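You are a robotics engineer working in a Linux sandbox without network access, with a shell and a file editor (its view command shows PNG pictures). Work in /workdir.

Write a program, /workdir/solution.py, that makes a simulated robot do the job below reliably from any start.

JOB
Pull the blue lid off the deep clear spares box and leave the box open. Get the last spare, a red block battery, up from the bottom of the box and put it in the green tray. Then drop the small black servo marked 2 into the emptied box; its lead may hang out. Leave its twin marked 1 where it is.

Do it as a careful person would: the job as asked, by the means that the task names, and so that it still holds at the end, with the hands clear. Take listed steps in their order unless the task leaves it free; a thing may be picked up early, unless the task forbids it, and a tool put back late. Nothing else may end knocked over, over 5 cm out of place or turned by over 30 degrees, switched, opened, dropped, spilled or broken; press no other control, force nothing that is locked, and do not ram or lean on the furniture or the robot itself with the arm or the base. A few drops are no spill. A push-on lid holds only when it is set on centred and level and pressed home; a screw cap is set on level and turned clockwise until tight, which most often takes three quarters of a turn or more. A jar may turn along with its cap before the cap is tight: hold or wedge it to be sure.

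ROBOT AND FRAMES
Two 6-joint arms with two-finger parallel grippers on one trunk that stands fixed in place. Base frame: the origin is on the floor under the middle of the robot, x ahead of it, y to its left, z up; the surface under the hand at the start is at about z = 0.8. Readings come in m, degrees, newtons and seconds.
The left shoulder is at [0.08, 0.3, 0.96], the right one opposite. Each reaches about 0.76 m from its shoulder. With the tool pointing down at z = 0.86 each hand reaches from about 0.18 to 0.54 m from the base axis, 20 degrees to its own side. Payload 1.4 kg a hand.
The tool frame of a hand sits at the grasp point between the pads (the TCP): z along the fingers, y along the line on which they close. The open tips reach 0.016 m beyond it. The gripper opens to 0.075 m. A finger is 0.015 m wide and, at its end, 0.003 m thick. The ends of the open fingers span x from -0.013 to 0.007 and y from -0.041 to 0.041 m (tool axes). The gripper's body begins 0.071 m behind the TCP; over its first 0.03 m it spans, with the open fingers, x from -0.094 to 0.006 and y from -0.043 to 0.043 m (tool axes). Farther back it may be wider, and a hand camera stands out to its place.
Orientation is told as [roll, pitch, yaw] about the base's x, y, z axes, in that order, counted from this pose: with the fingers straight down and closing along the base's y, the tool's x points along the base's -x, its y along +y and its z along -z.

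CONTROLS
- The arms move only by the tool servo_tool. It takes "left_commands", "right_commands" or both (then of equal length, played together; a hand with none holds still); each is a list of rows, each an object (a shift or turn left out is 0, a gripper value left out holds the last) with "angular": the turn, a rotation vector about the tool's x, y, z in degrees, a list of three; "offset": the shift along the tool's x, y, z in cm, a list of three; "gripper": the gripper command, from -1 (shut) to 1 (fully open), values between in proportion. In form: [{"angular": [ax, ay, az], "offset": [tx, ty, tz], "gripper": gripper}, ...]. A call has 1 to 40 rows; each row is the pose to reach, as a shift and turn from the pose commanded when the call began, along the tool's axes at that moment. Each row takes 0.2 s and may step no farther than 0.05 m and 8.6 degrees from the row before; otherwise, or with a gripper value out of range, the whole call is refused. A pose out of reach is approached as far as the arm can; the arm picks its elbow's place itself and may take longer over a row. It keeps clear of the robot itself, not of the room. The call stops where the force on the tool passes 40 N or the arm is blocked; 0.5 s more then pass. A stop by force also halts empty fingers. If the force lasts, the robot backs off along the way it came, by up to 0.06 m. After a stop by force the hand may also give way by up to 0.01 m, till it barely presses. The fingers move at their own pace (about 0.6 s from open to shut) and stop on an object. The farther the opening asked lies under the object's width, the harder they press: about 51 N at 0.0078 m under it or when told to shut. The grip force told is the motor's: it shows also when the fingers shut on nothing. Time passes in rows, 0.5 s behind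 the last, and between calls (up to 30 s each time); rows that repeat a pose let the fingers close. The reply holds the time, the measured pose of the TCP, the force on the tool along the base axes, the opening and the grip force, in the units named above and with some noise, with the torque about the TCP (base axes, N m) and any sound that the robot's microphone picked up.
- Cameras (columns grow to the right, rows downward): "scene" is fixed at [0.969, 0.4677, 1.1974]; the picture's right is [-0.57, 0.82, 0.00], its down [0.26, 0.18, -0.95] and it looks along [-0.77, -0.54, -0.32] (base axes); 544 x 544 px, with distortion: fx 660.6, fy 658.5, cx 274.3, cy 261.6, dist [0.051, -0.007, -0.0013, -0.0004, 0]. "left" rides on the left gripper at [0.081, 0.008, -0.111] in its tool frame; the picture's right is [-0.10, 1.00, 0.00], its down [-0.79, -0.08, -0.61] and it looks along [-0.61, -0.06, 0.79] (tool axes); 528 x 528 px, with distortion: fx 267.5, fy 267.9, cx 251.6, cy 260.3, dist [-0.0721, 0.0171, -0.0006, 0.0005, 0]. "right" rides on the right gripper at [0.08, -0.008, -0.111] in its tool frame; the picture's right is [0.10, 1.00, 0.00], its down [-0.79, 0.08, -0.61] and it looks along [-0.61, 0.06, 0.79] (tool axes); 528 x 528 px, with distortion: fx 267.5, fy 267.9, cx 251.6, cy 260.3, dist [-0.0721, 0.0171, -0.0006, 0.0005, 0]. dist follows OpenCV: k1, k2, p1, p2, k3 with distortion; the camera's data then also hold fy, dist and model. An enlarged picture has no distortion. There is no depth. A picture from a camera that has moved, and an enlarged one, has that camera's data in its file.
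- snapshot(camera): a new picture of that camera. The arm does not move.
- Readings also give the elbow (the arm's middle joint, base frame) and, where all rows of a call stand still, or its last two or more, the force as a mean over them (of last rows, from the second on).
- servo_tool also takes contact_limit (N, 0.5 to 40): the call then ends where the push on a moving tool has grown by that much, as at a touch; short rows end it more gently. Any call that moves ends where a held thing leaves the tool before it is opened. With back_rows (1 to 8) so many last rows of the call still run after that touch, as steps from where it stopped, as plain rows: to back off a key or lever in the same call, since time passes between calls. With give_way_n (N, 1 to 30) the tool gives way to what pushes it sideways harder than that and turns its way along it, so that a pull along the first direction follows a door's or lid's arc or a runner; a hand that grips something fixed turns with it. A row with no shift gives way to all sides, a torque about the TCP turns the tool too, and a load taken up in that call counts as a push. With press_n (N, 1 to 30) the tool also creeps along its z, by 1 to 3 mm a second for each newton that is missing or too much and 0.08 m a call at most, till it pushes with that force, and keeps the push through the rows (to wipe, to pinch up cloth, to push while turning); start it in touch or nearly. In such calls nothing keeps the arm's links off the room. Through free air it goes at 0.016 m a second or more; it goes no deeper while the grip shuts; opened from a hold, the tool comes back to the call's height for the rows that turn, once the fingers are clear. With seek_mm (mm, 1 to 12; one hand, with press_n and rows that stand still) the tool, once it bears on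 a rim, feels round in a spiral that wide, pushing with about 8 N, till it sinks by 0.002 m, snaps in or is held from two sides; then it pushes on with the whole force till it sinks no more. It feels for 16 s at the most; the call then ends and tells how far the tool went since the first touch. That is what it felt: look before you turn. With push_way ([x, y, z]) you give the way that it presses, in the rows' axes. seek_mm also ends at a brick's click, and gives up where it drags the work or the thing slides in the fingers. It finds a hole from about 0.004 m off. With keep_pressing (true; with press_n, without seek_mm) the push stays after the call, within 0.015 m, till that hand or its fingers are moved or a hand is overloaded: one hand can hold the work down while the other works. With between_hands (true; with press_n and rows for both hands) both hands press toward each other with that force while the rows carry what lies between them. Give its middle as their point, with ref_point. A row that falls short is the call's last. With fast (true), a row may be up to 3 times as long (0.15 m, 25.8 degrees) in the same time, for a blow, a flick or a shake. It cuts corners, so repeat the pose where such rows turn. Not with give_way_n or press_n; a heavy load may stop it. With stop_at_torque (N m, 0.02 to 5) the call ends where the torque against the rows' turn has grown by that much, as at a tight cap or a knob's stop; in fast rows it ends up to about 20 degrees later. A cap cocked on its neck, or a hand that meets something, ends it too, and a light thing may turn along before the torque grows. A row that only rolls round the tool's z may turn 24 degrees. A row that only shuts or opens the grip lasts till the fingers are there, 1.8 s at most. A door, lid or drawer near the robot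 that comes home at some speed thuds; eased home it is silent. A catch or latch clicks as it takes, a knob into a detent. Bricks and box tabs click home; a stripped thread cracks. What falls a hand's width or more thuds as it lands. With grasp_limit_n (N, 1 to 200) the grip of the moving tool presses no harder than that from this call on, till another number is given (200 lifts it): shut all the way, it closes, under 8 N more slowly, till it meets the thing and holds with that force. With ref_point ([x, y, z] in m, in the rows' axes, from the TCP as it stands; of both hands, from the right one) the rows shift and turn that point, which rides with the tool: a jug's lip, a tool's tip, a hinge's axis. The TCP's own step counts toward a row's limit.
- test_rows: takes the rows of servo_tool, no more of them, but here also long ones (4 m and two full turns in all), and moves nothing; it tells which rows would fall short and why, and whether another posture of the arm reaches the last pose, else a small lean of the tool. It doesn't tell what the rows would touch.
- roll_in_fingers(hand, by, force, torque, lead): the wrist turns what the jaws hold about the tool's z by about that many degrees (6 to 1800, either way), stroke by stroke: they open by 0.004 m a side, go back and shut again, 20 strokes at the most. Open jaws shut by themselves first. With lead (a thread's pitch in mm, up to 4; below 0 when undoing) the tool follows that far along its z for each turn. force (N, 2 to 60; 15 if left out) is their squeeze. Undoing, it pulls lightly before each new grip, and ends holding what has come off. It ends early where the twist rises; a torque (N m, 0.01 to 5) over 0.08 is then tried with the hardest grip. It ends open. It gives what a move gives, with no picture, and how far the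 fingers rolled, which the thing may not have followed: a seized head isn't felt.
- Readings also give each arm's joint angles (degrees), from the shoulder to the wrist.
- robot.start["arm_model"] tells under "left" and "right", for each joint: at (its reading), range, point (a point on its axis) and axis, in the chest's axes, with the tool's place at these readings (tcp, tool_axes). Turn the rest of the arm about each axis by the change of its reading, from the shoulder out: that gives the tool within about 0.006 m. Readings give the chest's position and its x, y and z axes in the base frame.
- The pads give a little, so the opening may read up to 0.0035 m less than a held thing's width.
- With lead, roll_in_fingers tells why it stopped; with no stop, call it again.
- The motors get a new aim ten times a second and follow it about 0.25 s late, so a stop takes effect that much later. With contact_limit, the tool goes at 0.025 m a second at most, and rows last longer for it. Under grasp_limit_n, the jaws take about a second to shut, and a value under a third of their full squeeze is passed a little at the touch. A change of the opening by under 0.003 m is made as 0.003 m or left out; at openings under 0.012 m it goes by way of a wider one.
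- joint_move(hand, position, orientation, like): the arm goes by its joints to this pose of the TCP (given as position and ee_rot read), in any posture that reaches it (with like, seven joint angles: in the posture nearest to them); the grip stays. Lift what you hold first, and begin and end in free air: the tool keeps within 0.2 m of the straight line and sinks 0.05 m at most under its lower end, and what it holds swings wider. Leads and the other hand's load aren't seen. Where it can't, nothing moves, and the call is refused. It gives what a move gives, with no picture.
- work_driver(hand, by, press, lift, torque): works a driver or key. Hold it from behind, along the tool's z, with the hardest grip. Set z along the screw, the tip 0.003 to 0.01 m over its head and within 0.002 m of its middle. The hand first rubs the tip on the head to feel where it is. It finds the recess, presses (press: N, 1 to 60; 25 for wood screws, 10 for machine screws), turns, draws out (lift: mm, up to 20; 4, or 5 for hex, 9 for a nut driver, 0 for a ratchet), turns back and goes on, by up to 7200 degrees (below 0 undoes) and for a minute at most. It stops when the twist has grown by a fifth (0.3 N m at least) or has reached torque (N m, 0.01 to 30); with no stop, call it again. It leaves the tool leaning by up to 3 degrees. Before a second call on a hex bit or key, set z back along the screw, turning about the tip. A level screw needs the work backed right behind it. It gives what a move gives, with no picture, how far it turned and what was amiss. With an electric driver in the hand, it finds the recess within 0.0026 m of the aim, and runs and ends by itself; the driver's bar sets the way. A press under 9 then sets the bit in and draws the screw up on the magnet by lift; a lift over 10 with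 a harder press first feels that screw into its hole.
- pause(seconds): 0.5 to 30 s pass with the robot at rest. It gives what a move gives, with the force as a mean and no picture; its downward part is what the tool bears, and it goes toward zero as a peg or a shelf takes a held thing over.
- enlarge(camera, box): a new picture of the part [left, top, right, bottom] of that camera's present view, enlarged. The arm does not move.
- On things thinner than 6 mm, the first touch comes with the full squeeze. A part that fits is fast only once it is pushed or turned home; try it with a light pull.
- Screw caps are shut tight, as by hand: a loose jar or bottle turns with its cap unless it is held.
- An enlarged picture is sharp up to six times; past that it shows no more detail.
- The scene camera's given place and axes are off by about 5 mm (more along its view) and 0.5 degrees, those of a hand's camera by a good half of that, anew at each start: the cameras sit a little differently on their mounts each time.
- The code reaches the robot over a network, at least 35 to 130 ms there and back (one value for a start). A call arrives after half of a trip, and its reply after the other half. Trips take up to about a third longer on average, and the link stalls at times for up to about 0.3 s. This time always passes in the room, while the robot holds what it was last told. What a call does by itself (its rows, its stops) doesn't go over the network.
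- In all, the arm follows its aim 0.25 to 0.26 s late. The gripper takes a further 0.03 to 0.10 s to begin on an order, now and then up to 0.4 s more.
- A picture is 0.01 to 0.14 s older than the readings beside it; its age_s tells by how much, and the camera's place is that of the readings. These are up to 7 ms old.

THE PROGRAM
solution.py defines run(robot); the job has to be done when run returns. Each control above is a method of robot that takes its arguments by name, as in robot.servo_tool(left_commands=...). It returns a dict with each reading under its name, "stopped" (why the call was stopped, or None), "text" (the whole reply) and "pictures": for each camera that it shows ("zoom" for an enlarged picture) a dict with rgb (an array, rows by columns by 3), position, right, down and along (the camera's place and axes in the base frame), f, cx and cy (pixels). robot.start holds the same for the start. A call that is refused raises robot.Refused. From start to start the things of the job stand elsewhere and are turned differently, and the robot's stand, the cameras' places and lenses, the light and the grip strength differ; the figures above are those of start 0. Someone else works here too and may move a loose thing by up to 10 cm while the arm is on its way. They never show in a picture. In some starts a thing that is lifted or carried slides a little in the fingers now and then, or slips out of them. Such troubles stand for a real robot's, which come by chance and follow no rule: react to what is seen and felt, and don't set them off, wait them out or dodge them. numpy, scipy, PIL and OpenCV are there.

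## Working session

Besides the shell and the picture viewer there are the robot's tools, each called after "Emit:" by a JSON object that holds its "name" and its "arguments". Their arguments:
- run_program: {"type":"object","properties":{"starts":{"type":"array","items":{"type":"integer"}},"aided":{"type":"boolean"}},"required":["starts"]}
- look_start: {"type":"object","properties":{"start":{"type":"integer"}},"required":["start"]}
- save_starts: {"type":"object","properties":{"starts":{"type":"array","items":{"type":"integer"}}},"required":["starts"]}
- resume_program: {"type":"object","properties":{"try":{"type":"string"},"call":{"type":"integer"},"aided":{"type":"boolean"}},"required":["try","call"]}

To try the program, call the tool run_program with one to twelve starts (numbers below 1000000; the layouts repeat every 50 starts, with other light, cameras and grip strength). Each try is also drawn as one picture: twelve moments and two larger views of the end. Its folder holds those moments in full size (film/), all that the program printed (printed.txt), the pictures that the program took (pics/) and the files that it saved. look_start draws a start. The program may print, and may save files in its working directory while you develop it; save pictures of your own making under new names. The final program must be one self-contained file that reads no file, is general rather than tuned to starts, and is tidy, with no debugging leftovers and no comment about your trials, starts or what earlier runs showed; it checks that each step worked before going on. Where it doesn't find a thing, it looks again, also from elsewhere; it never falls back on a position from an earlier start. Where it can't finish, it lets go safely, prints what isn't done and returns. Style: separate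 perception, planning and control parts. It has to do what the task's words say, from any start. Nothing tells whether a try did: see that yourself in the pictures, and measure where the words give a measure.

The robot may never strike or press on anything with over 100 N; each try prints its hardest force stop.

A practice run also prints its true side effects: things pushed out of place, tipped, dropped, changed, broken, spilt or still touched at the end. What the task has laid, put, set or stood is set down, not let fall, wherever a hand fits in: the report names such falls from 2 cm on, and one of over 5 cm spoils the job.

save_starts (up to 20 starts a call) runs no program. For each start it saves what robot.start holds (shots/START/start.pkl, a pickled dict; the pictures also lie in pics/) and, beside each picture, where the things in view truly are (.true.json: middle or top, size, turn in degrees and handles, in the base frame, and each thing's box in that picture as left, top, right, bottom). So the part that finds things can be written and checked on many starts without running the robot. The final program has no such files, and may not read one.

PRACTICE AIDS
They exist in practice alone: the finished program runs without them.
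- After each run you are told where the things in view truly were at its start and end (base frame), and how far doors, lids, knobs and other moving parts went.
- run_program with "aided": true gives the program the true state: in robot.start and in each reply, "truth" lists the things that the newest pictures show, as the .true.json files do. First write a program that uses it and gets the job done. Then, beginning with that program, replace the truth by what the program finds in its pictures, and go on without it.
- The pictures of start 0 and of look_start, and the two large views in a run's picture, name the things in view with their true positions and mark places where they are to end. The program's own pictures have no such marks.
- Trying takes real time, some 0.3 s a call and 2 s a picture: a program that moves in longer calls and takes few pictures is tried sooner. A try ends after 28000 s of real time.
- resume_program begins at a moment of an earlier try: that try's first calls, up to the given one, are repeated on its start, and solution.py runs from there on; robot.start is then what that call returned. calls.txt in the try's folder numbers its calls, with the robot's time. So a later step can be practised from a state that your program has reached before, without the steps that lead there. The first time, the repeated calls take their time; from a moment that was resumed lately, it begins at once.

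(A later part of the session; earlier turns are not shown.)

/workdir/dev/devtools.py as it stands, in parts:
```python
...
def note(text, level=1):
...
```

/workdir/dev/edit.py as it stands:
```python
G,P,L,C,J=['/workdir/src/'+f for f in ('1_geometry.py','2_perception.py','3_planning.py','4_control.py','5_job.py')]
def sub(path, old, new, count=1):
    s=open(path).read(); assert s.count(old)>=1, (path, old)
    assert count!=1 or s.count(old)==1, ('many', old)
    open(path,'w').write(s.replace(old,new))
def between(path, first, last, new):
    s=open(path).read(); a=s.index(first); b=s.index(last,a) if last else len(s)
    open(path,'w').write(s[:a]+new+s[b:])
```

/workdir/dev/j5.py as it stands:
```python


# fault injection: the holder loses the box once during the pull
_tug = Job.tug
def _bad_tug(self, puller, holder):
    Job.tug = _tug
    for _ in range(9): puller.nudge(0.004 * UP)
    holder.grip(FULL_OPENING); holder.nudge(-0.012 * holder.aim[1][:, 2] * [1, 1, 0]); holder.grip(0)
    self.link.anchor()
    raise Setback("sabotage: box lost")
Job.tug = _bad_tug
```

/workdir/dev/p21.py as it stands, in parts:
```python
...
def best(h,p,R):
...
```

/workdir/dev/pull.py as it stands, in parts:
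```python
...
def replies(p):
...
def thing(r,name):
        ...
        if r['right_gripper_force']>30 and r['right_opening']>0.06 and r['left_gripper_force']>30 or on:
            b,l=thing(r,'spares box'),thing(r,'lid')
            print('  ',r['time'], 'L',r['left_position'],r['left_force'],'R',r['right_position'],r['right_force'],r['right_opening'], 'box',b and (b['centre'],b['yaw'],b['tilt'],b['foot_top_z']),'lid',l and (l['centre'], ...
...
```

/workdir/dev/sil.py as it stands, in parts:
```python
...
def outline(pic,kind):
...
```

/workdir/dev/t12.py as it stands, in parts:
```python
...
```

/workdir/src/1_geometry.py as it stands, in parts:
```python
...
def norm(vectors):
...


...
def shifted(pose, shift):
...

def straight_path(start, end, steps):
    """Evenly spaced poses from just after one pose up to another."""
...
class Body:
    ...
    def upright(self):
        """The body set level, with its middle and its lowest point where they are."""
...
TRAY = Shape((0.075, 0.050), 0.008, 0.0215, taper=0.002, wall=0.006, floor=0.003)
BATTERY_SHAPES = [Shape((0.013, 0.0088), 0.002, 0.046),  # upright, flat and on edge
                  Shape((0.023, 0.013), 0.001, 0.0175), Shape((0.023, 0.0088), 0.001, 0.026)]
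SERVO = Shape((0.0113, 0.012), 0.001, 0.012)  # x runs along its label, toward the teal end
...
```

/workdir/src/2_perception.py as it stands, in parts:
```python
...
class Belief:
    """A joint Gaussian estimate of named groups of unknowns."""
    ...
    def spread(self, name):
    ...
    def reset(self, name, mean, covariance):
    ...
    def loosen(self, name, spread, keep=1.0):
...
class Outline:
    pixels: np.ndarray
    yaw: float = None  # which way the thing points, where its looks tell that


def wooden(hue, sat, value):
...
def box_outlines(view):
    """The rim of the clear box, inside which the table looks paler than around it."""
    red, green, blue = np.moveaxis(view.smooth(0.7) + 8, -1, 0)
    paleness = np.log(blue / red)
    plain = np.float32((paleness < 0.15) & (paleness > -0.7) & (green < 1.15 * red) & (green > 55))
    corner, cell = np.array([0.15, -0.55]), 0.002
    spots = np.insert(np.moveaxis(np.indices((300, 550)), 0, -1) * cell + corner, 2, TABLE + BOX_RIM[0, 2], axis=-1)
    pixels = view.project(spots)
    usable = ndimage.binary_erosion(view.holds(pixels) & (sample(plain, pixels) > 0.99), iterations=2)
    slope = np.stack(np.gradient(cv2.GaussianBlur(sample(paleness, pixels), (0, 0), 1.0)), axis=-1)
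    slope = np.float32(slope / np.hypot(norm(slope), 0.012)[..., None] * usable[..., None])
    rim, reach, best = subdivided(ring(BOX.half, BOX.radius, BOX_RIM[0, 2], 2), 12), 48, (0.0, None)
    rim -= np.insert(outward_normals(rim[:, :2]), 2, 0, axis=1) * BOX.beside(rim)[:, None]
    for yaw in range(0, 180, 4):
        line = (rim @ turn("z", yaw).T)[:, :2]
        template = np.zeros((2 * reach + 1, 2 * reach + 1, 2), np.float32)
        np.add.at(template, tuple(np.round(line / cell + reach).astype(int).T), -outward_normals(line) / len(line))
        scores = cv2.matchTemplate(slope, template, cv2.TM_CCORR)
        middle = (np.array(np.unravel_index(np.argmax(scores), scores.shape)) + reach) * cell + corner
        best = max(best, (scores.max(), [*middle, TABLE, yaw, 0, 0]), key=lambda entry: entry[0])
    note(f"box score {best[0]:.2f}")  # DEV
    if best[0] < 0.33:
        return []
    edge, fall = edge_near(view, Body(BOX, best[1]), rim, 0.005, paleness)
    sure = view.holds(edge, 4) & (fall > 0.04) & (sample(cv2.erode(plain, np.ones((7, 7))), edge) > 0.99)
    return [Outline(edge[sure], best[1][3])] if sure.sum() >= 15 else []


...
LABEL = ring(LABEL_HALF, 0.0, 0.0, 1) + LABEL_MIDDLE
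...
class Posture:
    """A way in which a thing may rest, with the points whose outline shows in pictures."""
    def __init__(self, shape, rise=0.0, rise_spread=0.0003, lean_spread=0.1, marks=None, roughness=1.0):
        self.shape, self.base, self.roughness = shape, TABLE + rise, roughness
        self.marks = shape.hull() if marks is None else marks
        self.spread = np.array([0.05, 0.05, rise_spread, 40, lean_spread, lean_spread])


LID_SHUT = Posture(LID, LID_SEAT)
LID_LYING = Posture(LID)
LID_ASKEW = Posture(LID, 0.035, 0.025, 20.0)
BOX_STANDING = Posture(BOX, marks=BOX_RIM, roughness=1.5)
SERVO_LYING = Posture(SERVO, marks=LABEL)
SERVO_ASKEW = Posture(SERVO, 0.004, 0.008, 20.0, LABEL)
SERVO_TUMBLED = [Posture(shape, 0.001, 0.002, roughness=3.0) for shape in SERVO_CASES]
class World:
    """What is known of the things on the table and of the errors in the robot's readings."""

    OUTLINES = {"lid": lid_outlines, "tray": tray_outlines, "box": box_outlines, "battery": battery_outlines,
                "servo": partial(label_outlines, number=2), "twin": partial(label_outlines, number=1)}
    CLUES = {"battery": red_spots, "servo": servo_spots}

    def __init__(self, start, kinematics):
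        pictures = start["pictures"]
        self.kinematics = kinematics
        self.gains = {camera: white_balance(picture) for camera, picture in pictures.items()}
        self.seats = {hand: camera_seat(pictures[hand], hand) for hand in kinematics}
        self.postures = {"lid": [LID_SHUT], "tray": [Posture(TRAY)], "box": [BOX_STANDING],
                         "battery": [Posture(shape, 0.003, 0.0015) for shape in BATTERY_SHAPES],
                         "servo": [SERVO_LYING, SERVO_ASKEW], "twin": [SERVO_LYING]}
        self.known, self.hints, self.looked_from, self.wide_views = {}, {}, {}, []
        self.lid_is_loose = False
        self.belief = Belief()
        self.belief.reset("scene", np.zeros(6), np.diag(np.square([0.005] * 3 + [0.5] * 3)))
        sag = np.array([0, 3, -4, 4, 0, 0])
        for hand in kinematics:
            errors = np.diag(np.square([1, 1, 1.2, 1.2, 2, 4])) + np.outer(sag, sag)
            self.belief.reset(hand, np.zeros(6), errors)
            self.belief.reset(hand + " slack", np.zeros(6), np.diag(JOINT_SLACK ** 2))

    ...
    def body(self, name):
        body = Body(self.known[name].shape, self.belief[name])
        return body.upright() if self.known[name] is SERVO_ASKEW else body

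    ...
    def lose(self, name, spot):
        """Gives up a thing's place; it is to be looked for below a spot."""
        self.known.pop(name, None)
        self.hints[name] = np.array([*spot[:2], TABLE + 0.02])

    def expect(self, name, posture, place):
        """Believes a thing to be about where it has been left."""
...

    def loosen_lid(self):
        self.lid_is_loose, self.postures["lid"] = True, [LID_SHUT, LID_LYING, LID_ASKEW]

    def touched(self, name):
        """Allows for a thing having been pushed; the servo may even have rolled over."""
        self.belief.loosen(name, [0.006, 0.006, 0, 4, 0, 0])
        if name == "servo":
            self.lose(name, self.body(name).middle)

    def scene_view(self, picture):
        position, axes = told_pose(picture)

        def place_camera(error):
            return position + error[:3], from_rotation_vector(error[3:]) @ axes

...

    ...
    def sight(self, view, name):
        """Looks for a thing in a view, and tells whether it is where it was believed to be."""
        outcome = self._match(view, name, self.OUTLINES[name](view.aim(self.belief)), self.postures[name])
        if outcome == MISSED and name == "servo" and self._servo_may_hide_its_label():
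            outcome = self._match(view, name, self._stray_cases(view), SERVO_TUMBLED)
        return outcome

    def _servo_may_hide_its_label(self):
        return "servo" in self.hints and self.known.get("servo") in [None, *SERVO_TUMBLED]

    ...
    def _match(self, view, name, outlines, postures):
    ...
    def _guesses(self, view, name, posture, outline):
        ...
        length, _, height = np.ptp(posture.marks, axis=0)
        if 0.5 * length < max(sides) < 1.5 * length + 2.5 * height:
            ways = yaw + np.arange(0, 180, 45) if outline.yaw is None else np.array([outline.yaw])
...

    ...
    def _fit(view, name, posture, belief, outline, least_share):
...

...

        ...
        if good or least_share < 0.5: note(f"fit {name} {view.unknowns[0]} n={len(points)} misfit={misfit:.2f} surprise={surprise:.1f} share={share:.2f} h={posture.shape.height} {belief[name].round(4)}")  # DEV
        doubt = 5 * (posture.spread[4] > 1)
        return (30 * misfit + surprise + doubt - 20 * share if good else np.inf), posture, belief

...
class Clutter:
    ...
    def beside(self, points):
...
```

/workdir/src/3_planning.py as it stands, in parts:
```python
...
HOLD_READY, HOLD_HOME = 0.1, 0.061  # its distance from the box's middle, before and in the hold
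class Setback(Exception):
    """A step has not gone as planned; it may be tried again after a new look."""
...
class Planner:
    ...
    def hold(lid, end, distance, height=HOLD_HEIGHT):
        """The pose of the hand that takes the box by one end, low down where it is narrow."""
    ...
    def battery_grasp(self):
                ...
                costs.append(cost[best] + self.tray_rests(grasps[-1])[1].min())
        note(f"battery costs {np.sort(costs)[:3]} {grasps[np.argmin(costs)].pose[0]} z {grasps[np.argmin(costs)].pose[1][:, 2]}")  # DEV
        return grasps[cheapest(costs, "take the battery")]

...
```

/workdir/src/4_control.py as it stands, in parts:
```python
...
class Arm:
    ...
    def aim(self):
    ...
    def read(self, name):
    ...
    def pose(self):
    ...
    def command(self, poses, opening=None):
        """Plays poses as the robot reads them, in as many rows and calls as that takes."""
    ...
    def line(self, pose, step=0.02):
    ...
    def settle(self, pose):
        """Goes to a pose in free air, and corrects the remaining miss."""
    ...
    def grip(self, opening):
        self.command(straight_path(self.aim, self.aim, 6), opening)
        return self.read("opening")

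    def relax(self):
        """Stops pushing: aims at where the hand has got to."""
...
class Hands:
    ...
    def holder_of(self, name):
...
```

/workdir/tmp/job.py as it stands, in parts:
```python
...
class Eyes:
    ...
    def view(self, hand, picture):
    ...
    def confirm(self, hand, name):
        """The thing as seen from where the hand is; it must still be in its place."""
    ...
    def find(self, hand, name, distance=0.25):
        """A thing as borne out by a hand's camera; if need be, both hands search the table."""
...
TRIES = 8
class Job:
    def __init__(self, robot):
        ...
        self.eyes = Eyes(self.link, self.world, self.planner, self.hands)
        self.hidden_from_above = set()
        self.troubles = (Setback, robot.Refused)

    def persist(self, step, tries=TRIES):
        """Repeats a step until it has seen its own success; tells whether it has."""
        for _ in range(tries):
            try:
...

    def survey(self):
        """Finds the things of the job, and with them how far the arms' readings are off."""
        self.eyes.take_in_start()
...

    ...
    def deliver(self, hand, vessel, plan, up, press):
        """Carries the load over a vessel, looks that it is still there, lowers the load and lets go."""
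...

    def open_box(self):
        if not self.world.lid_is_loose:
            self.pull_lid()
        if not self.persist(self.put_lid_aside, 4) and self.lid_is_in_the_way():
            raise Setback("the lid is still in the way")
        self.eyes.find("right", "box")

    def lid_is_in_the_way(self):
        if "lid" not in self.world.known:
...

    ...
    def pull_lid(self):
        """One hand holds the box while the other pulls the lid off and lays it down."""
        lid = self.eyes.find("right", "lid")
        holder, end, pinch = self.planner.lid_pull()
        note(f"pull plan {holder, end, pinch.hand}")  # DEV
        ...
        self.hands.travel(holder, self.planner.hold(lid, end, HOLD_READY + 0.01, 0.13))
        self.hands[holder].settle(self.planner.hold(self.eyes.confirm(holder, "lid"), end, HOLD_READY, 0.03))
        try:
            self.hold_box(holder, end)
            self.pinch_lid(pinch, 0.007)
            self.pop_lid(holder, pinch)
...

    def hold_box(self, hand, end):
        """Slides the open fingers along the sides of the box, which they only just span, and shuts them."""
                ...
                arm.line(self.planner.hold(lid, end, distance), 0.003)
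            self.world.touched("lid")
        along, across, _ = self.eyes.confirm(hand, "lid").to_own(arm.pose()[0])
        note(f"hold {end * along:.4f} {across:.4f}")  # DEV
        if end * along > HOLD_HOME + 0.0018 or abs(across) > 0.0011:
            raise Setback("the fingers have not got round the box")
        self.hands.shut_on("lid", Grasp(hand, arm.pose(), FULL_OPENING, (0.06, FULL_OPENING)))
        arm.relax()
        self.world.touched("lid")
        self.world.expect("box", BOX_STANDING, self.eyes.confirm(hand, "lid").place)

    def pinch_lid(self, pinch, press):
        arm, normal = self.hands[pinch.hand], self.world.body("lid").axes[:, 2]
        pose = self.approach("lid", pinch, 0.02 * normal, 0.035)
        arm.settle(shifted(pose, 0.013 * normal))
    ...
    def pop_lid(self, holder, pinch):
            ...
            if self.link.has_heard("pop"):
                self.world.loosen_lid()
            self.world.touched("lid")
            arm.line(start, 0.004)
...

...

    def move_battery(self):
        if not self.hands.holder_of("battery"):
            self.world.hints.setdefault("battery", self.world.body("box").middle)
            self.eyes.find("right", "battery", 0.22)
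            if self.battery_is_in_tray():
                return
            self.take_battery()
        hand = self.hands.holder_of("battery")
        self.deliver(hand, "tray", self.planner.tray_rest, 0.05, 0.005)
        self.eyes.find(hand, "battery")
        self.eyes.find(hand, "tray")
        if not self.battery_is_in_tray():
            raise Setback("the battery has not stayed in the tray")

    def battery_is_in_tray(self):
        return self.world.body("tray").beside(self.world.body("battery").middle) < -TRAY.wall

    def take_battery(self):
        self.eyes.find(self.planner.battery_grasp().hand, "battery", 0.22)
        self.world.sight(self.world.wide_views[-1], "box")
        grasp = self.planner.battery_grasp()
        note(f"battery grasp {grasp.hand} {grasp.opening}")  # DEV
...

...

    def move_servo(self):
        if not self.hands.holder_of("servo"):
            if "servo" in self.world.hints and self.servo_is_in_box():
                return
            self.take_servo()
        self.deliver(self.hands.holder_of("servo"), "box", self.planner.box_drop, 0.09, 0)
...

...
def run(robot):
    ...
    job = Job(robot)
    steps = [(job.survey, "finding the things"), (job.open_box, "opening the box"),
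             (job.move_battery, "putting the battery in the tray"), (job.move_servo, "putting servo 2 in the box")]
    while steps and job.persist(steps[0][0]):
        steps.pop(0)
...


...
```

```bash
cd /workdir && ls runs/034_start5; grep "TROUBLE" runs/034_*/log.txt | cut -c1-260 | head -30; echo; grep SHIFT runs/02[5-9]*/log.txt runs/03[13]*/log.txt | cut -c1-220| head -40
```

```text
calls.txt
film
film.png
log.txt
pics
printed.txt
replies.pkl
solution.py
runs/034_start14/log.txt:177.7 TROUBLE stopped by sabotage
runs/034_start14/log.txt:290.6 TROUBLE stopped by sabotage
runs/034_start14/log.txt:398.4 TROUBLE stopped by sabotage
runs/034_start14/log.txt:453.0 TROUBLE stopped in row 6 (right hand): the held thing left the tool; the commanded pose is now the measured one
runs/034_start16/log.txt:176.8 TROUBLE stopped by sabotage
runs/034_start16/log.txt:254.8 TROUBLE stopped by sabotage
runs/034_start16/log.txt:315.3 TROUBLE stopped by sabotage
runs/034_start30/log.txt:181.6 TROUBLE stopped by sabotage
runs/034_start30/log.txt:305.9 TROUBLE stopped by sabotage
runs/034_start30/log.txt:405.9 TROUBLE stopped by sabotage
runs/034_start31/log.txt:180.6 TROUBLE stopped by sabotage
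runs/034_start31/log.txt:294.1 TROUBLE stopped by sabotage
runs/034_start31/log.txt:399.8 TROUBLE stopped by sabotage
runs/034_start32/log.txt:182.8 TROUBLE stopped by sabotage
runs/034_start32/log.txt:282.8 TROUBLE stopped by sabotage
runs/034_start5/log.txt:96.8 TROUBLE left hand out of reach, approached as far as the arm can: row 1 (row 1: the arm can't take that pose from this posture; short by 0.0 m and 3.0 degrees)
runs/034_start5/log.txt:181.7 TROUBLE stopped by sabotage
runs/034_start5/log.txt:293.4 TROUBLE stopped by sabotage
runs/034_start5/log.txt:391.6 TROUBLE stopped by sabotage

runs/027_start22/log.txt:SHIFT tray [ 0.429  0.055  0.8   94.429 -0.005  0.003] -> [ 0.44   0.047  0.8   93.675  0.    -0.003]
runs/028_start16/log.txt:SHIFT lid [ 0.371 -0.077  0.8   48.104  0.     0.013] -> [ 0.359 -0.05   0.8   38.592  0.018  0.002]
runs/028_start16/log.txt:SHIFT box [ 0.442 -0.2    0.8   89.58   0.     0.   ] -> [ 0.602  0.064  0.8   33.52  -0.008  0.007]
runs/028_start16/log.txt:SHIFT box [ 0.601  0.064  0.8   33.893 -0.007  0.003] -> [  0.533   0.093   0.8   101.657  -0.004  -0.006]
runs/028_start16/log.txt:SHIFT box [  0.533   0.093   0.8   101.657  -0.004  -0.006] -> [  0.539   0.204   0.8   169.049  -0.018   0.007]
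runs/028_start5/log.txt:SHIFT lid [  0.492  -0.139   0.833 105.026  -0.328  39.385] -> [  0.489  -0.151   0.83  105.218  -0.121  40.429]
runs/028_start5/log.txt:SHIFT servo [ 0.41  -0.206  0.801 85.406  0.    -0.008] -> [ 0.721 -0.008  0.801 71.367  0.    -0.   ]
runs/028_start5/log.txt:SHIFT servo [ 0.726 -0.014  0.801 71.747 -0.    -0.   ] -> [ 0.78  -0.083  0.8   38.471  0.001  0.006]
runs/028_start5/log.txt:SHIFT servo [ 0.769 -0.073  0.799 41.649  0.002  0.008] -> [  0.792  -0.086   0.8   -25.364   0.003  -0.001]
runs/028_start5/log.txt:SHIFT servo [  0.795  -0.089   0.8   -25.192   0.003  -0.001] -> [ 0.824  0.001  0.801 20.239  0.     0.   ]
runs/028_start5/log.txt:SHIFT servo [ 0.819  0.004  0.8    5.312 -0.001 -0.002] -> [   0.72    -0.008    0.802 -134.018   -0.002    0.   ]
runs/028_start5/log.txt:SHIFT servo [   0.729   -0.014    0.802 -134.88    -0.002   -0.   ] -> [  0.77    0.056   0.8   -98.501   0.001  -0.005]
runs/028_start5/log.txt:SHIFT servo [  0.77    0.056   0.8   -98.501   0.001  -0.005] -> [  0.735   0.04    0.801 -34.987  -0.001  -0.001]
runs/028_start5/log.txt:SHIFT servo [  0.741   0.032   0.802 -32.813  -0.006  -0.002] -> [   0.773    0.055    0.8   -103.388   -0.002   -0.003]
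runs/028_start7/log.txt:SHIFT servo [  0.489  -0.08    0.801 -30.489  -8.669  -3.583] -> [  0.471  -0.066   0.8   -15.191  -0.001  -0.   ]
runs/031_start17/log.txt:SHIFT tray [ 0.457  0.283  0.8   83.097  0.009 -0.009] -> [ 0.468  0.273  0.8   82.914  0.014 -0.01 ]
runs/031_start17/log.txt:SHIFT lid [ 0.431 -0.091  0.851 90.691  0.061  0.023] -> [ 0.436 -0.056  0.851 84.148  0.     0.003]
runs/031_start17/log.txt:SHIFT box [ 0.438 -0.05   0.8   83.074  0.     0.   ] -> [ 0.419  0.026  0.8   75.701 -0.028 -0.024]
runs/031_start17/log.txt:SHIFT box [ 0.419  0.026  0.8   75.701 -0.028 -0.024] -> [ 0.404  0.035  0.8   65.394  0.006 -0.027]
runs/031_start17/log.txt:SHIFT box [ 0.403  0.032  0.8   65.732 -0.012 -0.027] -> [ 0.445  0.119  0.8   66.465  0.01  -0.024]
runs/031_start17/log.txt:SHIFT box [ 0.445  0.116  0.8   65.987 -0.07  -0.075] -> [ 0.533 -0.35   0.8   -3.346 -0.011 -0.015]
runs/031_start24/log.txt:SHIFT tray [  0.47    0.134   0.8   177.012  -0.007   0.006] -> [  0.468   0.121   0.8   177.332   0.003   0.003]
runs/033_start17/log.txt:SHIFT tray [ 0.457  0.283  0.8   83.097  0.009 -0.009] -> [ 0.468  0.273  0.8   82.914  0.014 -0.01 ]
runs/033_start26/log.txt:SHIFT tray [ 0.435  0.154  0.8   71.72   0.004 -0.003] -> [ 0.452  0.138  0.8   71.334  0.009 -0.001]
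```

```bash
cd /workdir && grep -n -B3 "SHIFT box" runs/028_start16/log.txt runs/031_start17/log.txt | cut -c1-200 | head -50; python3 - <<'E'
import sys; sys.path.insert(0,'dev')
from pull import *
for p in ['runs/028_start16','runs/031_start17']:
    last=None
    for n,a,r in replies(p):
        b=thing(r,'spares box')
        if b:
            k=tuple(round(v,2) for v in b['centre'])+(round(b['yaw']/5)*5,round(b['tilt']/5)*5)
            if k!=last: print(p,r['time'],k)
            last=k
E
```

```text
runs/028_start16/log.txt-154-box score 0.42
runs/028_start16/log.txt-155-fit box left n=40 misfit=79.74 surprise=164.4 share=0.00 h=0.061 [ 0.5169 -0.1114  0.8    70.5942  0.0105  0.0075]
runs/028_start16/log.txt-156-fit box left n=40 misfit=0.49 surprise=0.6 share=0.56 h=0.061 [ 0.6016  0.0637  0.8    33.5199 -0.0078  0.0067]
runs/028_start16/log.txt:157:SHIFT box [ 0.442 -0.2    0.8   89.58   0.     0.   ] -> [ 0.602  0.064  0.8   33.52  -0.008  0.007]
--
runs/028_start16/log.txt-352-box score 0.41
runs/028_start16/log.txt-353-fit box left n=27 misfit=4.42 surprise=8.6 share=0.19 h=0.061 [ 0.6011  0.0647  0.8    33.4775 -0.004   0.0172]
runs/028_start16/log.txt-354-fit box left n=27 misfit=0.26 surprise=0.1 share=0.56 h=0.061 [  0.5326   0.0928   0.8    101.6568  -0.004   -0.0064]
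runs/028_start16/log.txt:355:SHIFT box [ 0.601  0.064  0.8   33.893 -0.007  0.003] -> [  0.533   0.093   0.8   101.657  -0.004  -0.006]
--
runs/028_start16/log.txt-375-box score 0.43
runs/028_start16/log.txt-376-fit box left n=38 misfit=56.46 surprise=6.7 share=0.00 h=0.061 [  0.5339   0.0964   0.8    101.5231   0.0004  -0.0105]
runs/028_start16/log.txt-377-fit box left n=38 misfit=0.57 surprise=0.4 share=0.69 h=0.061 [  0.5389   0.2039   0.8    169.0489  -0.0183   0.0071]
runs/028_start16/log.txt:378:SHIFT box [  0.533   0.093   0.8   101.657  -0.004  -0.006] -> [  0.539   0.204   0.8   169.049  -0.018   0.007]
--
runs/031_start17/log.txt-271-box score 0.52
runs/031_start17/log.txt-272-fit box right n=55 misfit=12.92 surprise=30.6 share=0.25 h=0.061 [  0.4309  -0.0452   0.8    117.8036   0.0044  -0.002 ]
runs/031_start17/log.txt-273-fit box right n=55 misfit=0.39 surprise=2.3 share=0.75 h=0.061 [ 0.419   0.0257  0.8    75.7008 -0.028  -0.0242]
runs/031_start17/log.txt:274:SHIFT box [ 0.438 -0.05   0.8   83.074  0.     0.   ] -> [ 0.419  0.026  0.8   75.701 -0.028 -0.024]
--
runs/031_start17/log.txt-277-box score 0.58
runs/031_start17/log.txt-278-fit box right n=64 misfit=2.85 surprise=42.1 share=0.50 h=0.061 [ 0.4135  0.0275  0.7999 76.4876 -0.0802 -0.0158]
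runs/031_start17/log.txt-279-fit box right n=64 misfit=0.27 surprise=2.0 share=0.94 h=0.061 [ 0.4036  0.035   0.8    65.3937  0.0056 -0.0274]
runs/031_start17/log.txt:280:SHIFT box [ 0.419  0.026  0.8   75.701 -0.028 -0.024] -> [ 0.404  0.035  0.8   65.394  0.006 -0.027]
--
runs/031_start17/log.txt-309-box score 0.70
runs/031_start17/log.txt-310-fit box left n=69 misfit=35.79 surprise=7.1 share=0.19 h=0.061 [ 0.406   0.0308  0.8001 65.3421 -0.0351 -0.0408]
runs/031_start17/log.txt-311-fit box left n=69 misfit=0.32 surprise=3.7 share=0.69 h=0.061 [ 0.4451  0.1194  0.8001 66.4655  0.0099 -0.0244]
runs/031_start17/log.txt:312:SHIFT box [ 0.403  0.032  0.8   65.732 -0.012 -0.027] -> [ 0.445  0.119  0.8   66.465  0.01  -0.024]
--
runs/031_start17/log.txt-466-box score 0.42
runs/031_start17/log.txt-467-fit box right n=34 misfit=261.39 surprise=0.7 share=0.00 h=0.061 [ 0.4452  0.1162  0.8    65.9836 -0.0676 -0.0736]
runs/031_start17/log.txt-468-fit box right n=34 misfit=0.45 surprise=0.9 share=0.56 h=0.061 [ 0.5331 -0.3498  0.8    -3.3458 -0.0115 -0.0148]
runs/031_start17/log.txt:469:SHIFT box [ 0.445  0.116  0.8   65.987 -0.07  -0.075] -> [ 0.533 -0.35   0.8   -3.346 -0.011 -0.015]
runs/028_start16 0.0 (0.43, -0.2, 0.83, -90, 0)
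runs/028_start16 72.5 (0.43, -0.19, 0.83, -90, 0)
runs/028_start16 76.3 (0.43, -0.19, 0.84, -90, 0)
runs/028_start16 78.3 (0.42, -0.19, 0.84, -90, 5)
runs/028_start16 79.3 (0.42, -0.18, 0.84, -90, 5)
runs/028_start16 80.3 (0.43, -0.19, 0.83, -90, 0)
runs/028_start16 89.9 (0.43, -0.2, 0.83, -90, 0)
runs/028_start16 92.5 (0.43, -0.24, 0.83, -90, 0)
runs/028_start16 95.6 (0.43, -0.25, 0.87, -90, 50)
runs/028_start16 98.4 (0.43, -0.25, 0.88, -90, 50)
runs/028_start16 108.3 (0.39, -0.19, 0.88, -35, 70)
runs/028_start16 110.3 (0.4, -0.18, 0.88, 5, 80)
runs/028_start16 141.5 (0.43, -0.09, 0.85, 65, 60)
runs/031_start17 0.0 (0.43, -0.1, 0.83, -90, 0)
runs/031_start17 74.7 (0.43, -0.09, 0.83, -90, 0)
runs/031_start17 77.6 (0.43, -0.09, 0.84, -90, 0)
runs/031_start17 78.6 (0.43, -0.09, 0.84, -90, 5)
runs/031_start17 80.7 (0.43, -0.07, 0.84, -90, 10)
runs/031_start17 88.0 (0.43, -0.08, 0.84, -90, 10)
runs/031_start17 94.4 (0.43, -0.07, 0.86, -90, 10)
runs/031_start17 99.0 (0.43, -0.06, 0.83, -95, 0)
runs/031_start17 147.2 (0.44, -0.06, 0.83, -100, 0)
runs/031_start17 151.2 (0.43, -0.06, 0.83, -95, 0)
runs/031_start17 152.1 (0.43, -0.05, 0.83, -95, 0)
runs/031_start17 155.1 (0.43, -0.05, 0.84, -95, 0)
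runs/031_start17 157.0 (0.43, -0.05, 0.84, -95, 5)
runs/031_start17 158.0 (0.43, -0.05, 0.83, -95, 0)
runs/031_start17 164.3 (0.44, -0.06, 0.83, -100, 0)
runs/031_start17 170.1 (0.44, -0.06, 0.83, -95, 0)
runs/031_start17 171.0 (0.45, -0.04, 0.83, -95, 0)
runs/031_start17 179.2 (0.45, -0.03, 0.83, -95, 0)
runs/031_start17 185.0 (0.45, -0.02, 0.83, -90, 0)
runs/031_start17 349.4 (0.45, -0.01, 0.83, -90, 0)
runs/031_start17 398.0 (0.42, 0.02, 0.83, -105, 0)
runs/031_start17 401.2 (0.41, 0.03, 0.83, -115, 0)
runs/031_start17 410.1 (0.43, 0.09, 0.83, -115, 0)
runs/031_start17 413.8 (0.45, 0.11, 0.83, -115, 0)
```

```bash
cd /workdir && python3 - <<'E'
import glob,re,collections
import numpy as np
rows=[]
for f in sorted(glob.glob('runs/02[6-9]*/log.txt')+glob.glob('runs/03*/log.txt')):
    L=open(f).read().split('\n')
    for i,l in enumerate(L):
        if l.startswith('box score'):
            s=float(l.split()[-1]); fits=[]; j=i+1
            while L[j].startswith('fit box'): fits.append(L[j]); j+=1
            shift=L[j].startswith('SHIFT box')
            m=[re.search(r'(\w+) n=(\d+) misfit=(\S+) surprise=(\S+) share=(\S+)',x).groups() for x in fits]
            rows.append((s,f.split('/')[1],len(fits),shift,m[-1] if m else None))
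rows.sort(key=lambda r:r[0])
print(len(rows))
for r in rows[:70]: print(r)
print(np.percentile([r[0] for r in rows],[25,50,75]))
E
```

```text
346
(0.23, '031_start17', 0, False, None)
(0.23, '031_start17', 0, False, None)
(0.23, '031_start17', 0, False, None)
(0.24, '031_start17', 0, False, None)
(0.24, '031_start17', 0, False, None)
(0.24, '031_start17', 0, False, None)
(0.24, '031_start17', 0, False, None)
(0.25, '031_start17', 0, False, None)
(0.25, '031_start17', 0, False, None)
(0.25, '031_start17', 0, False, None)
(0.25, '031_start17', 0, False, None)
(0.25, '031_start17', 0, False, None)
(0.25, '031_start17', 0, False, None)
(0.25, '031_start17', 0, False, None)
(0.26, '031_start17', 0, False, None)
(0.26, '031_start17', 0, False, None)
(0.26, '031_start17', 0, False, None)
(0.26, '031_start17', 0, False, None)
(0.26, '031_start17', 0, False, None)
(0.26, '031_start17', 0, False, None)
(0.26, '031_start17', 0, False, None)
(0.26, '031_start17', 0, False, None)
(0.26, '031_start17', 0, False, None)
(0.26, '031_start17', 0, False, None)
(0.26, '031_start17', 0, False, None)
(0.26, '031_start17', 0, False, None)
(0.27, '031_start17', 0, False, None)
(0.27, '031_start17', 0, False, None)
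(0.27, '031_start17', 0, False, None)
(0.27, '031_start17', 0, False, None)
(0.27, '031_start17', 0, False, None)
(0.27, '031_start17', 0, False, None)
(0.27, '031_start17', 0, False, None)
(0.27, '031_start17', 0, False, None)
(0.27, '031_start17', 0, False, None)
(0.27, '031_start17', 0, False, None)
(0.27, '031_start17', 0, False, None)
(0.27, '031_start17', 0, False, None)
(0.27, '031_start17', 0, False, None)
(0.27, '031_start17', 0, False, None)
(0.27, '031_start17', 0, False, None)
(0.27, '031_start17', 0, False, None)
(0.27, '031_start17', 0, False, None)
(0.27, '031_start17', 0, False, None)
(0.27, '031_start17', 0, False, None)
(0.27, '031_start17', 0, False, None)
(0.28, '031_start17', 0, False, None)
(0.28, '031_start17', 0, False, None)
(0.28, '031_start17', 0, False, None)
(0.28, '031_start17', 0, False, None)
(0.28, '031_start17', 0, False, None)
(0.28, '031_start17', 0, False, None)
(0.28, '031_start17', 0, False, None)
(0.28, '031_start17', 0, False, None)
(0.28, '031_start17', 0, False, None)
(0.29, '031_start17', 0, False, None)
(0.29, '031_start17', 0, False, None)
(0.29, '031_start17', 0, False, None)
(0.29, '031_start17', 0, False, None)
(0.29, '031_start17', 0, False, None)
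(0.3, '031_start17', 0, False, None)
(0.3, '031_start17', 0, False, None)
(0.3, '031_start17', 0, False, None)
(0.31, '031_start17', 0, False, None)
(0.31, '031_start17', 0, False, None)
(0.32, '028_start16', 0, False, None)
(0.32, '028_start16', 0, False, None)
(0.32, '031_start17', 0, False, None)
(0.32, '031_start17', 0, False, None)
(0.32, '031_start17', 0, False, None)
[0.36   0.57   0.7875]
```

```bash
cd /workdir && python3 - <<'E'
import glob,re,collections
import numpy as np
rows=[]
for f in sorted(glob.glob('runs/02[6-9]*/log.txt')+glob.glob('runs/03*/log.txt')):
    if '031_start17' in f or '028_start16' in f: continue
    L=open(f).read().split('\n'); k=0
    for i,l in enumerate(L):
        if l.startswith('box score'):
            s=float(l.split()[-1]); fits=[]; j=i+1; k+=1
            while L[j].startswith('fit box'): fits.append(L[j]); j+=1
            shift=L[j].startswith('SHIFT box')
            m=[re.search(r'(\w+) n=(\d+) misfit=(\S+) surprise=(\S+) share=(\S+)',x).groups() for x in fits]
            rows.append((s,f.split('/')[1],k,len(fits),shift,m[-1] if m else None))
rows.sort(key=lambda r:r[0])
print(len(rows))
for r in rows[:42]: print(*r)
print(np.percentile([r[0] for r in rows],[25,50,75]))
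E
cat dev/t8.py | head -40
```

```text
181
0.4 034_start30 3 1 False ('left', '43', '0.60', '21.3', '0.44')
0.46 031_start24 6 1 False ('right', '45', '0.38', '1.0', '0.75')
0.47 026_start4 3 1 False ('left', '59', '0.26', '5.6', '0.69')
0.47 028_start9 4 2 False ('left', '45', '0.50', '6.4', '0.56')
0.48 028_start14 5 1 False ('right', '49', '0.57', '5.3', '0.69')
0.49 031_start24 5 1 False ('right', '50', '1.80', '7.7', '0.56')
0.51 028_start12 4 1 False ('left', '67', '0.46', '4.7', '0.88')
0.51 033_start26 4 1 False ('left', '55', '0.21', '3.9', '0.44')
0.52 028_start5 2 1 False ('left', '65', '0.30', '31.9', '0.56')
0.52 028_start9 6 1 False ('right', '47', '0.37', '4.0', '0.81')
0.53 028_start5 11 1 False ('left', '62', '0.61', '3.4', '0.75')
0.54 027_start20 3 1 False ('left', '70', '0.51', '9.4', '0.69')
0.56 028_start12 2 1 False ('left', '79', '0.37', '9.7', '0.75')
0.57 026_start33 3 1 False ('left', '53', '0.37', '2.1', '0.56')
0.57 027_start22 2 1 False ('left', '68', '0.48', '4.4', '0.94')
0.57 028_start14 6 1 False ('right', '67', '0.74', '0.6', '0.62')
0.57 028_start5 6 1 False ('left', '70', '0.37', '4.9', '0.94')
0.57 031_start18 4 1 False ('left', '81', '0.44', '3.6', '0.75')
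0.57 034_start30 7 1 False ('left', '72', '0.37', '3.2', '0.69')
0.58 028_start7 2 1 False ('left', '69', '0.27', '7.0', '0.56')
0.58 033_start26 3 1 False ('left', '65', '0.25', '3.0', '0.94')
0.58 033_start28 5 1 False ('left', '65', '0.28', '2.4', '0.94')
0.58 034_start31 2 1 False ('left', '56', '0.17', '6.1', '0.75')
0.59 026_start4 2 1 False ('left', '64', '0.34', '3.6', '0.88')
0.59 027_start15 3 1 False ('left', '73', '0.56', '5.7', '0.69')
0.59 028_start9 2 1 False ('left', '78', '0.50', '36.7', '0.88')
0.59 033_start28 3 1 False ('left', '64', '0.25', '4.6', '0.94')
0.59 034_start31 7 1 False ('left', '67', '0.45', '9.1', '0.88')
0.6 028_start12 3 1 False ('left', '79', '0.50', '4.8', '0.69')
0.6 028_start5 3 1 False ('left', '63', '1.21', '24.5', '0.88')
0.6 028_start5 4 2 False ('left', '70', '0.61', '2.4', '0.81')
0.6 033_start25 4 1 False ('left', '66', '0.47', '1.9', '0.94')
0.61 027_start20 2 1 False ('left', '64', '0.45', '4.0', '0.88')
0.61 028_start5 7 1 False ('left', '77', '0.46', '2.9', '0.94')
0.61 034_start5 5 1 False ('left', '59', '0.36', '3.3', '0.62')
0.62 033_start28 4 1 False ('left', '58', '7.70', '13.2', '0.19')
0.62 034_start5 4 1 False ('left', '64', '0.40', '6.8', '0.88')
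0.63 034_start32 2 1 False ('left', '66', '0.15', '1.3', '0.75')
0.64 028_start12 5 1 False ('right', '72', '0.22', '0.8', '0.75')
0.64 031_start24 4 1 False ('left', '69', '0.38', '3.7', '0.88')
0.65 028_start7 3 1 False ('left', '78', '0.51', '5.5', '0.81')
0.65 028_start9 3 1 False ('left', '86', '0.54', '23.0', '0.81')
[0.66 0.76 0.88]
exec(open('/workdir/dev/lib.py').read())
def truth_world(s,rng=None):
    S,T,W=start(s); P=Planner(W)
    views=[W.scene_view(S['pictures']['scene'])]; W.wide_views+=views
    def put(n,po,c,yaw): W.expect(n,po,[c[0],c[1],0,yaw,0,0])
    b=T.get('spares box') or T['lid']; c=np.array(b['centre'])
    put('box',BOX_STANDING,c,-90); put('battery',W.postures['battery'][0],c+[0,-.03,0],-90)
    if 'passed parts tray' in T: put('tray',W.postures['tray'][0],T['passed parts tray']['centre'],T['passed parts tray']['yaw'])
    put('servo',SERVO_LYING,c+[.255,.198,0],-39); put('twin',SERVO_LYING,c+[.307,.2,0],-39)
    for h in('left','right'): W.belief.reset(h,[0,2.5,-3,3,0,0],np.eye(6)*.3)
    return S,T,W,P
class Clutter(Clutter):
    def __init__(self,world):
        cells=np.moveaxis(np.indices(self.CELLS),0,-1)*self.CELL+self.CORNER
        bank=Body(Shape((.07,.034),.01,.014),[*(world.body('box').position+[.181,.237,0]),-84,0,0])
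        self.room=bank.beside(np.insert(cells,2,TABLE,axis=-1))
if __name__=='__main__':
  for s in map(int,sys.argv[1:]) if len(sys.argv)>1 else range(50):
    S,T,W,P=truth_world(s); LOG.clear(); t=time.time()
    try:
        g=P.battery_grasp(); b=W.body('battery'); p=b.pose_to_base(g.pose); z=p[1][:,2]
        out=f"{g.hand[0]} tilt {np.degrees(np.arccos(-z[2])):.0f} hd {bearing(-p[1][:,0]):.0f} op {g.opening:.3f} {LOG[-1][14:20]}"
        W.known.pop('battery'); t1=time.time()-t
        g=P.servo_grasp(); out+=' | '+[l for l in LOG if 'servo grasp '+g.hand in l][0][12:]
        sv=W.body('servo'); p=sv.pose_to_base(g.pose); skin=(sv.to_base(SERVO.skin())-p[0])@p[1]; W.known.pop('servo')
        P.box_drop(Load("servo",sv,g)); out+=' | '+LOG[-1][9:]
    except (Setback,KeyError) as e: out=repr(e)
    print(s,out,f'{t1:.1f} {time.time()-t:.1f}s')
```

```bash
cd /workdir && cp -r src tmp/src_034 && python3 - <<'E'
exec(open('dev/edit.py').read())
# 1. grip
sub(C,'''        self.command(straight_path(self.aim, self.aim, 6), opening)
        return self.read("opening")
''','''        """Moves the fingers and gives their opening; an arm that springs off its aim meanwhile is no setback."""
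        for _ in range(2):
            with suppress(Setback):
                self.command(straight_path(self.aim, self.aim, 6), opening)
                break
        return self.read("opening")
''')
# 4. faint outlines
sub(P,'''    yaw: float = None  # which way the thing points, where its looks tell that
''','''    yaw: float = None  # which way the thing points, where its looks tell that
    faint: bool = False  # good enough to bear out a known place, but not to give a new one
''')
sub(P,"return [Outline(edge[sure], best[1][3])] if","return [Outline(edge[sure], best[1][3], best[0] < 0.5)] if")
sub(P,"if 0.5 * length < max(sides) < 1.5 * length + 2.5 * height:","if 0.5 * length < max(sides) < 1.5 * length + 2.5 * height and not outline.faint:")
# 2. postures
sub(P,'''        self.spread = np.array([0.05, 0.05, rise_spread, 40, lean_spread, lean_spread])
''','''        self.spread = np.array([0.05, 0.05, rise_spread, 40, lean_spread, lean_spread])
        self.askew = lean_spread > 1
''')
sub(P,'''SERVO_LYING = Posture(SERVO, marks=LABEL)
''','''BATTERY_RESTING = [Posture(shape, 0.003, 0.0015) for shape in BATTERY_SHAPES]
BATTERY_ASKEW = [Posture(shape, 0.01, 0.007, 12.0) for shape in BATTERY_SHAPES[1:]]
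SERVO_LYING = Posture(SERVO, marks=LABEL)
''')
sub(P,'''    CLUES = {"battery": red_spots, "servo": servo_spots}
''','''    CLUES = {"battery": red_spots, "servo": servo_spots}
    POSTURES = {"lid": [LID_SHUT], "tray": [Posture(TRAY)], "box": [BOX_STANDING], "battery": BATTERY_RESTING,
                "servo": [SERVO_LYING, SERVO_ASKEW], "twin": [SERVO_LYING]}
    POSTURES_ONCE_HANDLED = {"lid": [LID_LYING, LID_ASKEW], "battery": BATTERY_ASKEW}
''')
between(P,'''        self.postures = {"lid"''','''        self.belief = Belief()
        self.belief.reset("scene"''','''        self.known, self.handled, self.hints = {}, set(), {}
        self.looked_from, self.wide_views = {}, []
''')
sub(P,"return body.upright() if self.known[name] is SERVO_ASKEW else body","return body.upright() if self.known[name].askew and name != \"lid\" else body")
sub(P,'''        """Gives up a thing's place; it is to be looked for below a spot."""
        self.known.pop(name, None)
''','''        """Gives up the place of a thing that has been handled; it is to be looked for below a spot."""
        self.known.pop(name, None)
        self.handled.add(name)
''')
between(P,"    def loosen_lid(self):","    def scene_view",'''    def touched(self, name):
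        """Allows for a thing having been pushed; a small one may even have rolled over."""
        self.belief.loosen(name, [0.006, 0.006, 0, 4, 0, 0])
        if name in self.CLUES:
            self.lose(name, self.body(name).middle)

''')
sub(P,'''        outcome = self._match(view, name, self.OUTLINES[name](view.aim(self.belief)), self.postures[name])
''','''        postures = self.POSTURES[name] + (self.POSTURES_ONCE_HANDLED.get(name, []) if name in self.handled else [])
        outcome = self._match(view, name, self.OUTLINES[name](view.aim(self.belief)), postures)
''')
sub(P,'return "servo" in self.hints and self.known','return "servo" in self.handled and self.known')
sub(P,'''        doubt = 5 * (posture.spread[4] > 1)
        return (30 * misfit + surprise + doubt - 20 * share if good else np.inf), posture, belief''','''        return (30 * misfit + surprise + 5 * posture.askew - 20 * share if good else np.inf), posture, belief''')
sub(J,"if not self.world.lid_is_loose:",'if "lid" not in self.world.handled:')
sub(J,'''                self.world.loosen_lid()
            self.world.touched''','''                self.world.handled.add("lid")
            self.world.touched''')
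sub(J,'''        self.world.loosen_lid()
''','')
sub(J,'if "servo" in self.world.hints and','if "servo" in self.world.handled and')
# battery set down
sub(J,"        self.hidden_from_above = set()\n","        self.hidden_from_above, self.box_home = set(), None\n")
between(J,"    def move_battery(self):","    def take_battery",'''    def move_battery(self):
        """A battery that has only fallen into the tray is taken up again and set down, if it can be."""
        self.world.hints.setdefault("battery", self.world.body("box").middle)
        if not self.persist(self.set_battery_in_tray, 4) and not self.battery_is_in_tray():
            raise Setback("the battery is not in the tray")

    def set_battery_in_tray(self):
        if not self.hands.holder_of("battery"):
            self.take_battery()
        hand = self.hands.holder_of("battery")
        self.deliver(hand, "tray", self.planner.tray_rest, 0.05, 0.005)
        self.eyes.find(hand, "battery")
        self.eyes.find(hand, "tray")
        if not self.battery_is_in_tray():
            raise Setback("the battery has not stayed in the tray")

    def battery_is_in_tray(self):
        return ("battery" in self.world.known
                and self.world.body("tray").beside(self.world.body("battery").middle) < -TRAY.wall)

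''')
sub(J,'''    def take_battery(self):
''','''    def take_battery(self):
        self.eyes.find("right", "battery", 0.22)
''')
# drag back
sub(J,'''        self.hands[holder].settle(self.planner.hold(self.eyes.confirm(holder, "lid"), end, HOLD_READY, 0.03))
        try:
            self.hold_box(holder, end)
''','''        lid = self.eyes.confirm(holder, "lid")
        self.box_home = lid.position if self.box_home is None else self.box_home
        self.hands[holder].settle(self.planner.hold(lid, end, HOLD_READY, 0.03))
        try:
            self.hold_box(holder, end)
            self.slide_box_home(holder)
''')
sub(J,'''        self.world.touched("lid")
        self.world.expect("box", BOX_STANDING, self.eyes.confirm(hand, "lid").place)
''','''        self.world.touched("lid")

    def slide_box_home(self, hand):
        """Takes back what earlier tries have shifted the box by, and notes where it stands."""
        arm, shift = self.hands[hand], self.box_home - self.eyes.confirm(hand, "lid").position
        note(f"box drift {shift}")  # DEV
        if 0.018 < norm(shift) < 0.055:
            arm.line(shifted(arm.pose(), shift * [1, 1, 0]), 0.003)
            arm.relax()
            self.world.expect("lid", LID_SHUT, self.world.body("lid").place + [*shift, 0, 0, 0])
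            self.eyes.confirm(hand, "lid")
        self.world.expect("box", BOX_STANDING, self.world.body("lid").place)
''')
sub(L,'''        note(f"battery costs''','''        if costs: note(f"battery costs''')
E
grep -n "postures\[\|lid_is_loose\|loosen_lid" src/*.py dev/*.py | cut -c1-160
```

```text
dev/t12.py:5:        W.expect('battery',W.postures['battery'][k],[c[0]+dx,c[1]+dy,0,yaw,0,0]); LOG.clear(); t=time.time()
dev/t8.py:7:    put('box',BOX_STANDING,c,-90); put('battery',W.postures['battery'][0],c+[0,-.03,0],-90)
dev/t8.py:8:    if 'passed parts tray' in T: put('tray',W.postures['tray'][0],T['passed parts tray']['centre'],T['passed parts tray']['yaw'])
```

```bash
cd /workdir && python3 - <<'E'
exec(open('dev/edit.py').read())
between(J,"    def open_box(self):","    def lid_is_in_the_way",'''    def open_box(self):
        """A lid that has fallen is laid flat on the table, if it can be; it must not stay over the box."""
        return (self.persist(self.pull_lid)
                and (self.persist(self.put_lid_aside) or not self.lid_is_in_the_way())
                and self.persist(partial(self.eyes.find, "right", "box")))

''')
sub(J,'''        lid = self.eyes.find("right", "lid")
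        holder, end''','''        if "lid" in self.world.handled:
            return
        lid = self.eyes.find("right", "lid")
        holder, end''')
sub(J,'''        if not self.persist(self.set_battery_in_tray, 4) and not self.battery_is_in_tray():
            raise Setback("the battery is not in the tray")
''','''        return self.persist(self.set_battery_in_tray) or self.battery_is_in_tray()
''')
sub(J,'''    def move_servo(self):
        if not''','''    def move_servo(self):
        return self.persist(self.drop_servo_in_box)

    def drop_servo_in_box(self):
        if not''')
sub(J,'''    def survey(self):
        """Finds''','''    def find_things(self):
        return self.persist(self.survey)

    def survey(self):
        """Finds''')
sub(J,"def persist(self, step, tries=TRIES):","def persist(self, step):")
sub(J,"for _ in range(tries):","for _ in range(TRIES):")
sub(J,"(job.survey,","(job.find_things,")
sub(J,"while steps and job.persist(steps[0][0]):","while steps and steps[0][0]():")
E
sed -i "s/W.postures\[/W.POSTURES[/g" dev/t8.py dev/t12.py
cat src/5_job.py dev/j4.py dev/j5.py > tmp/job.py; ./build.sh dev tmp/job.py
```

```text
1915 solution.py
```

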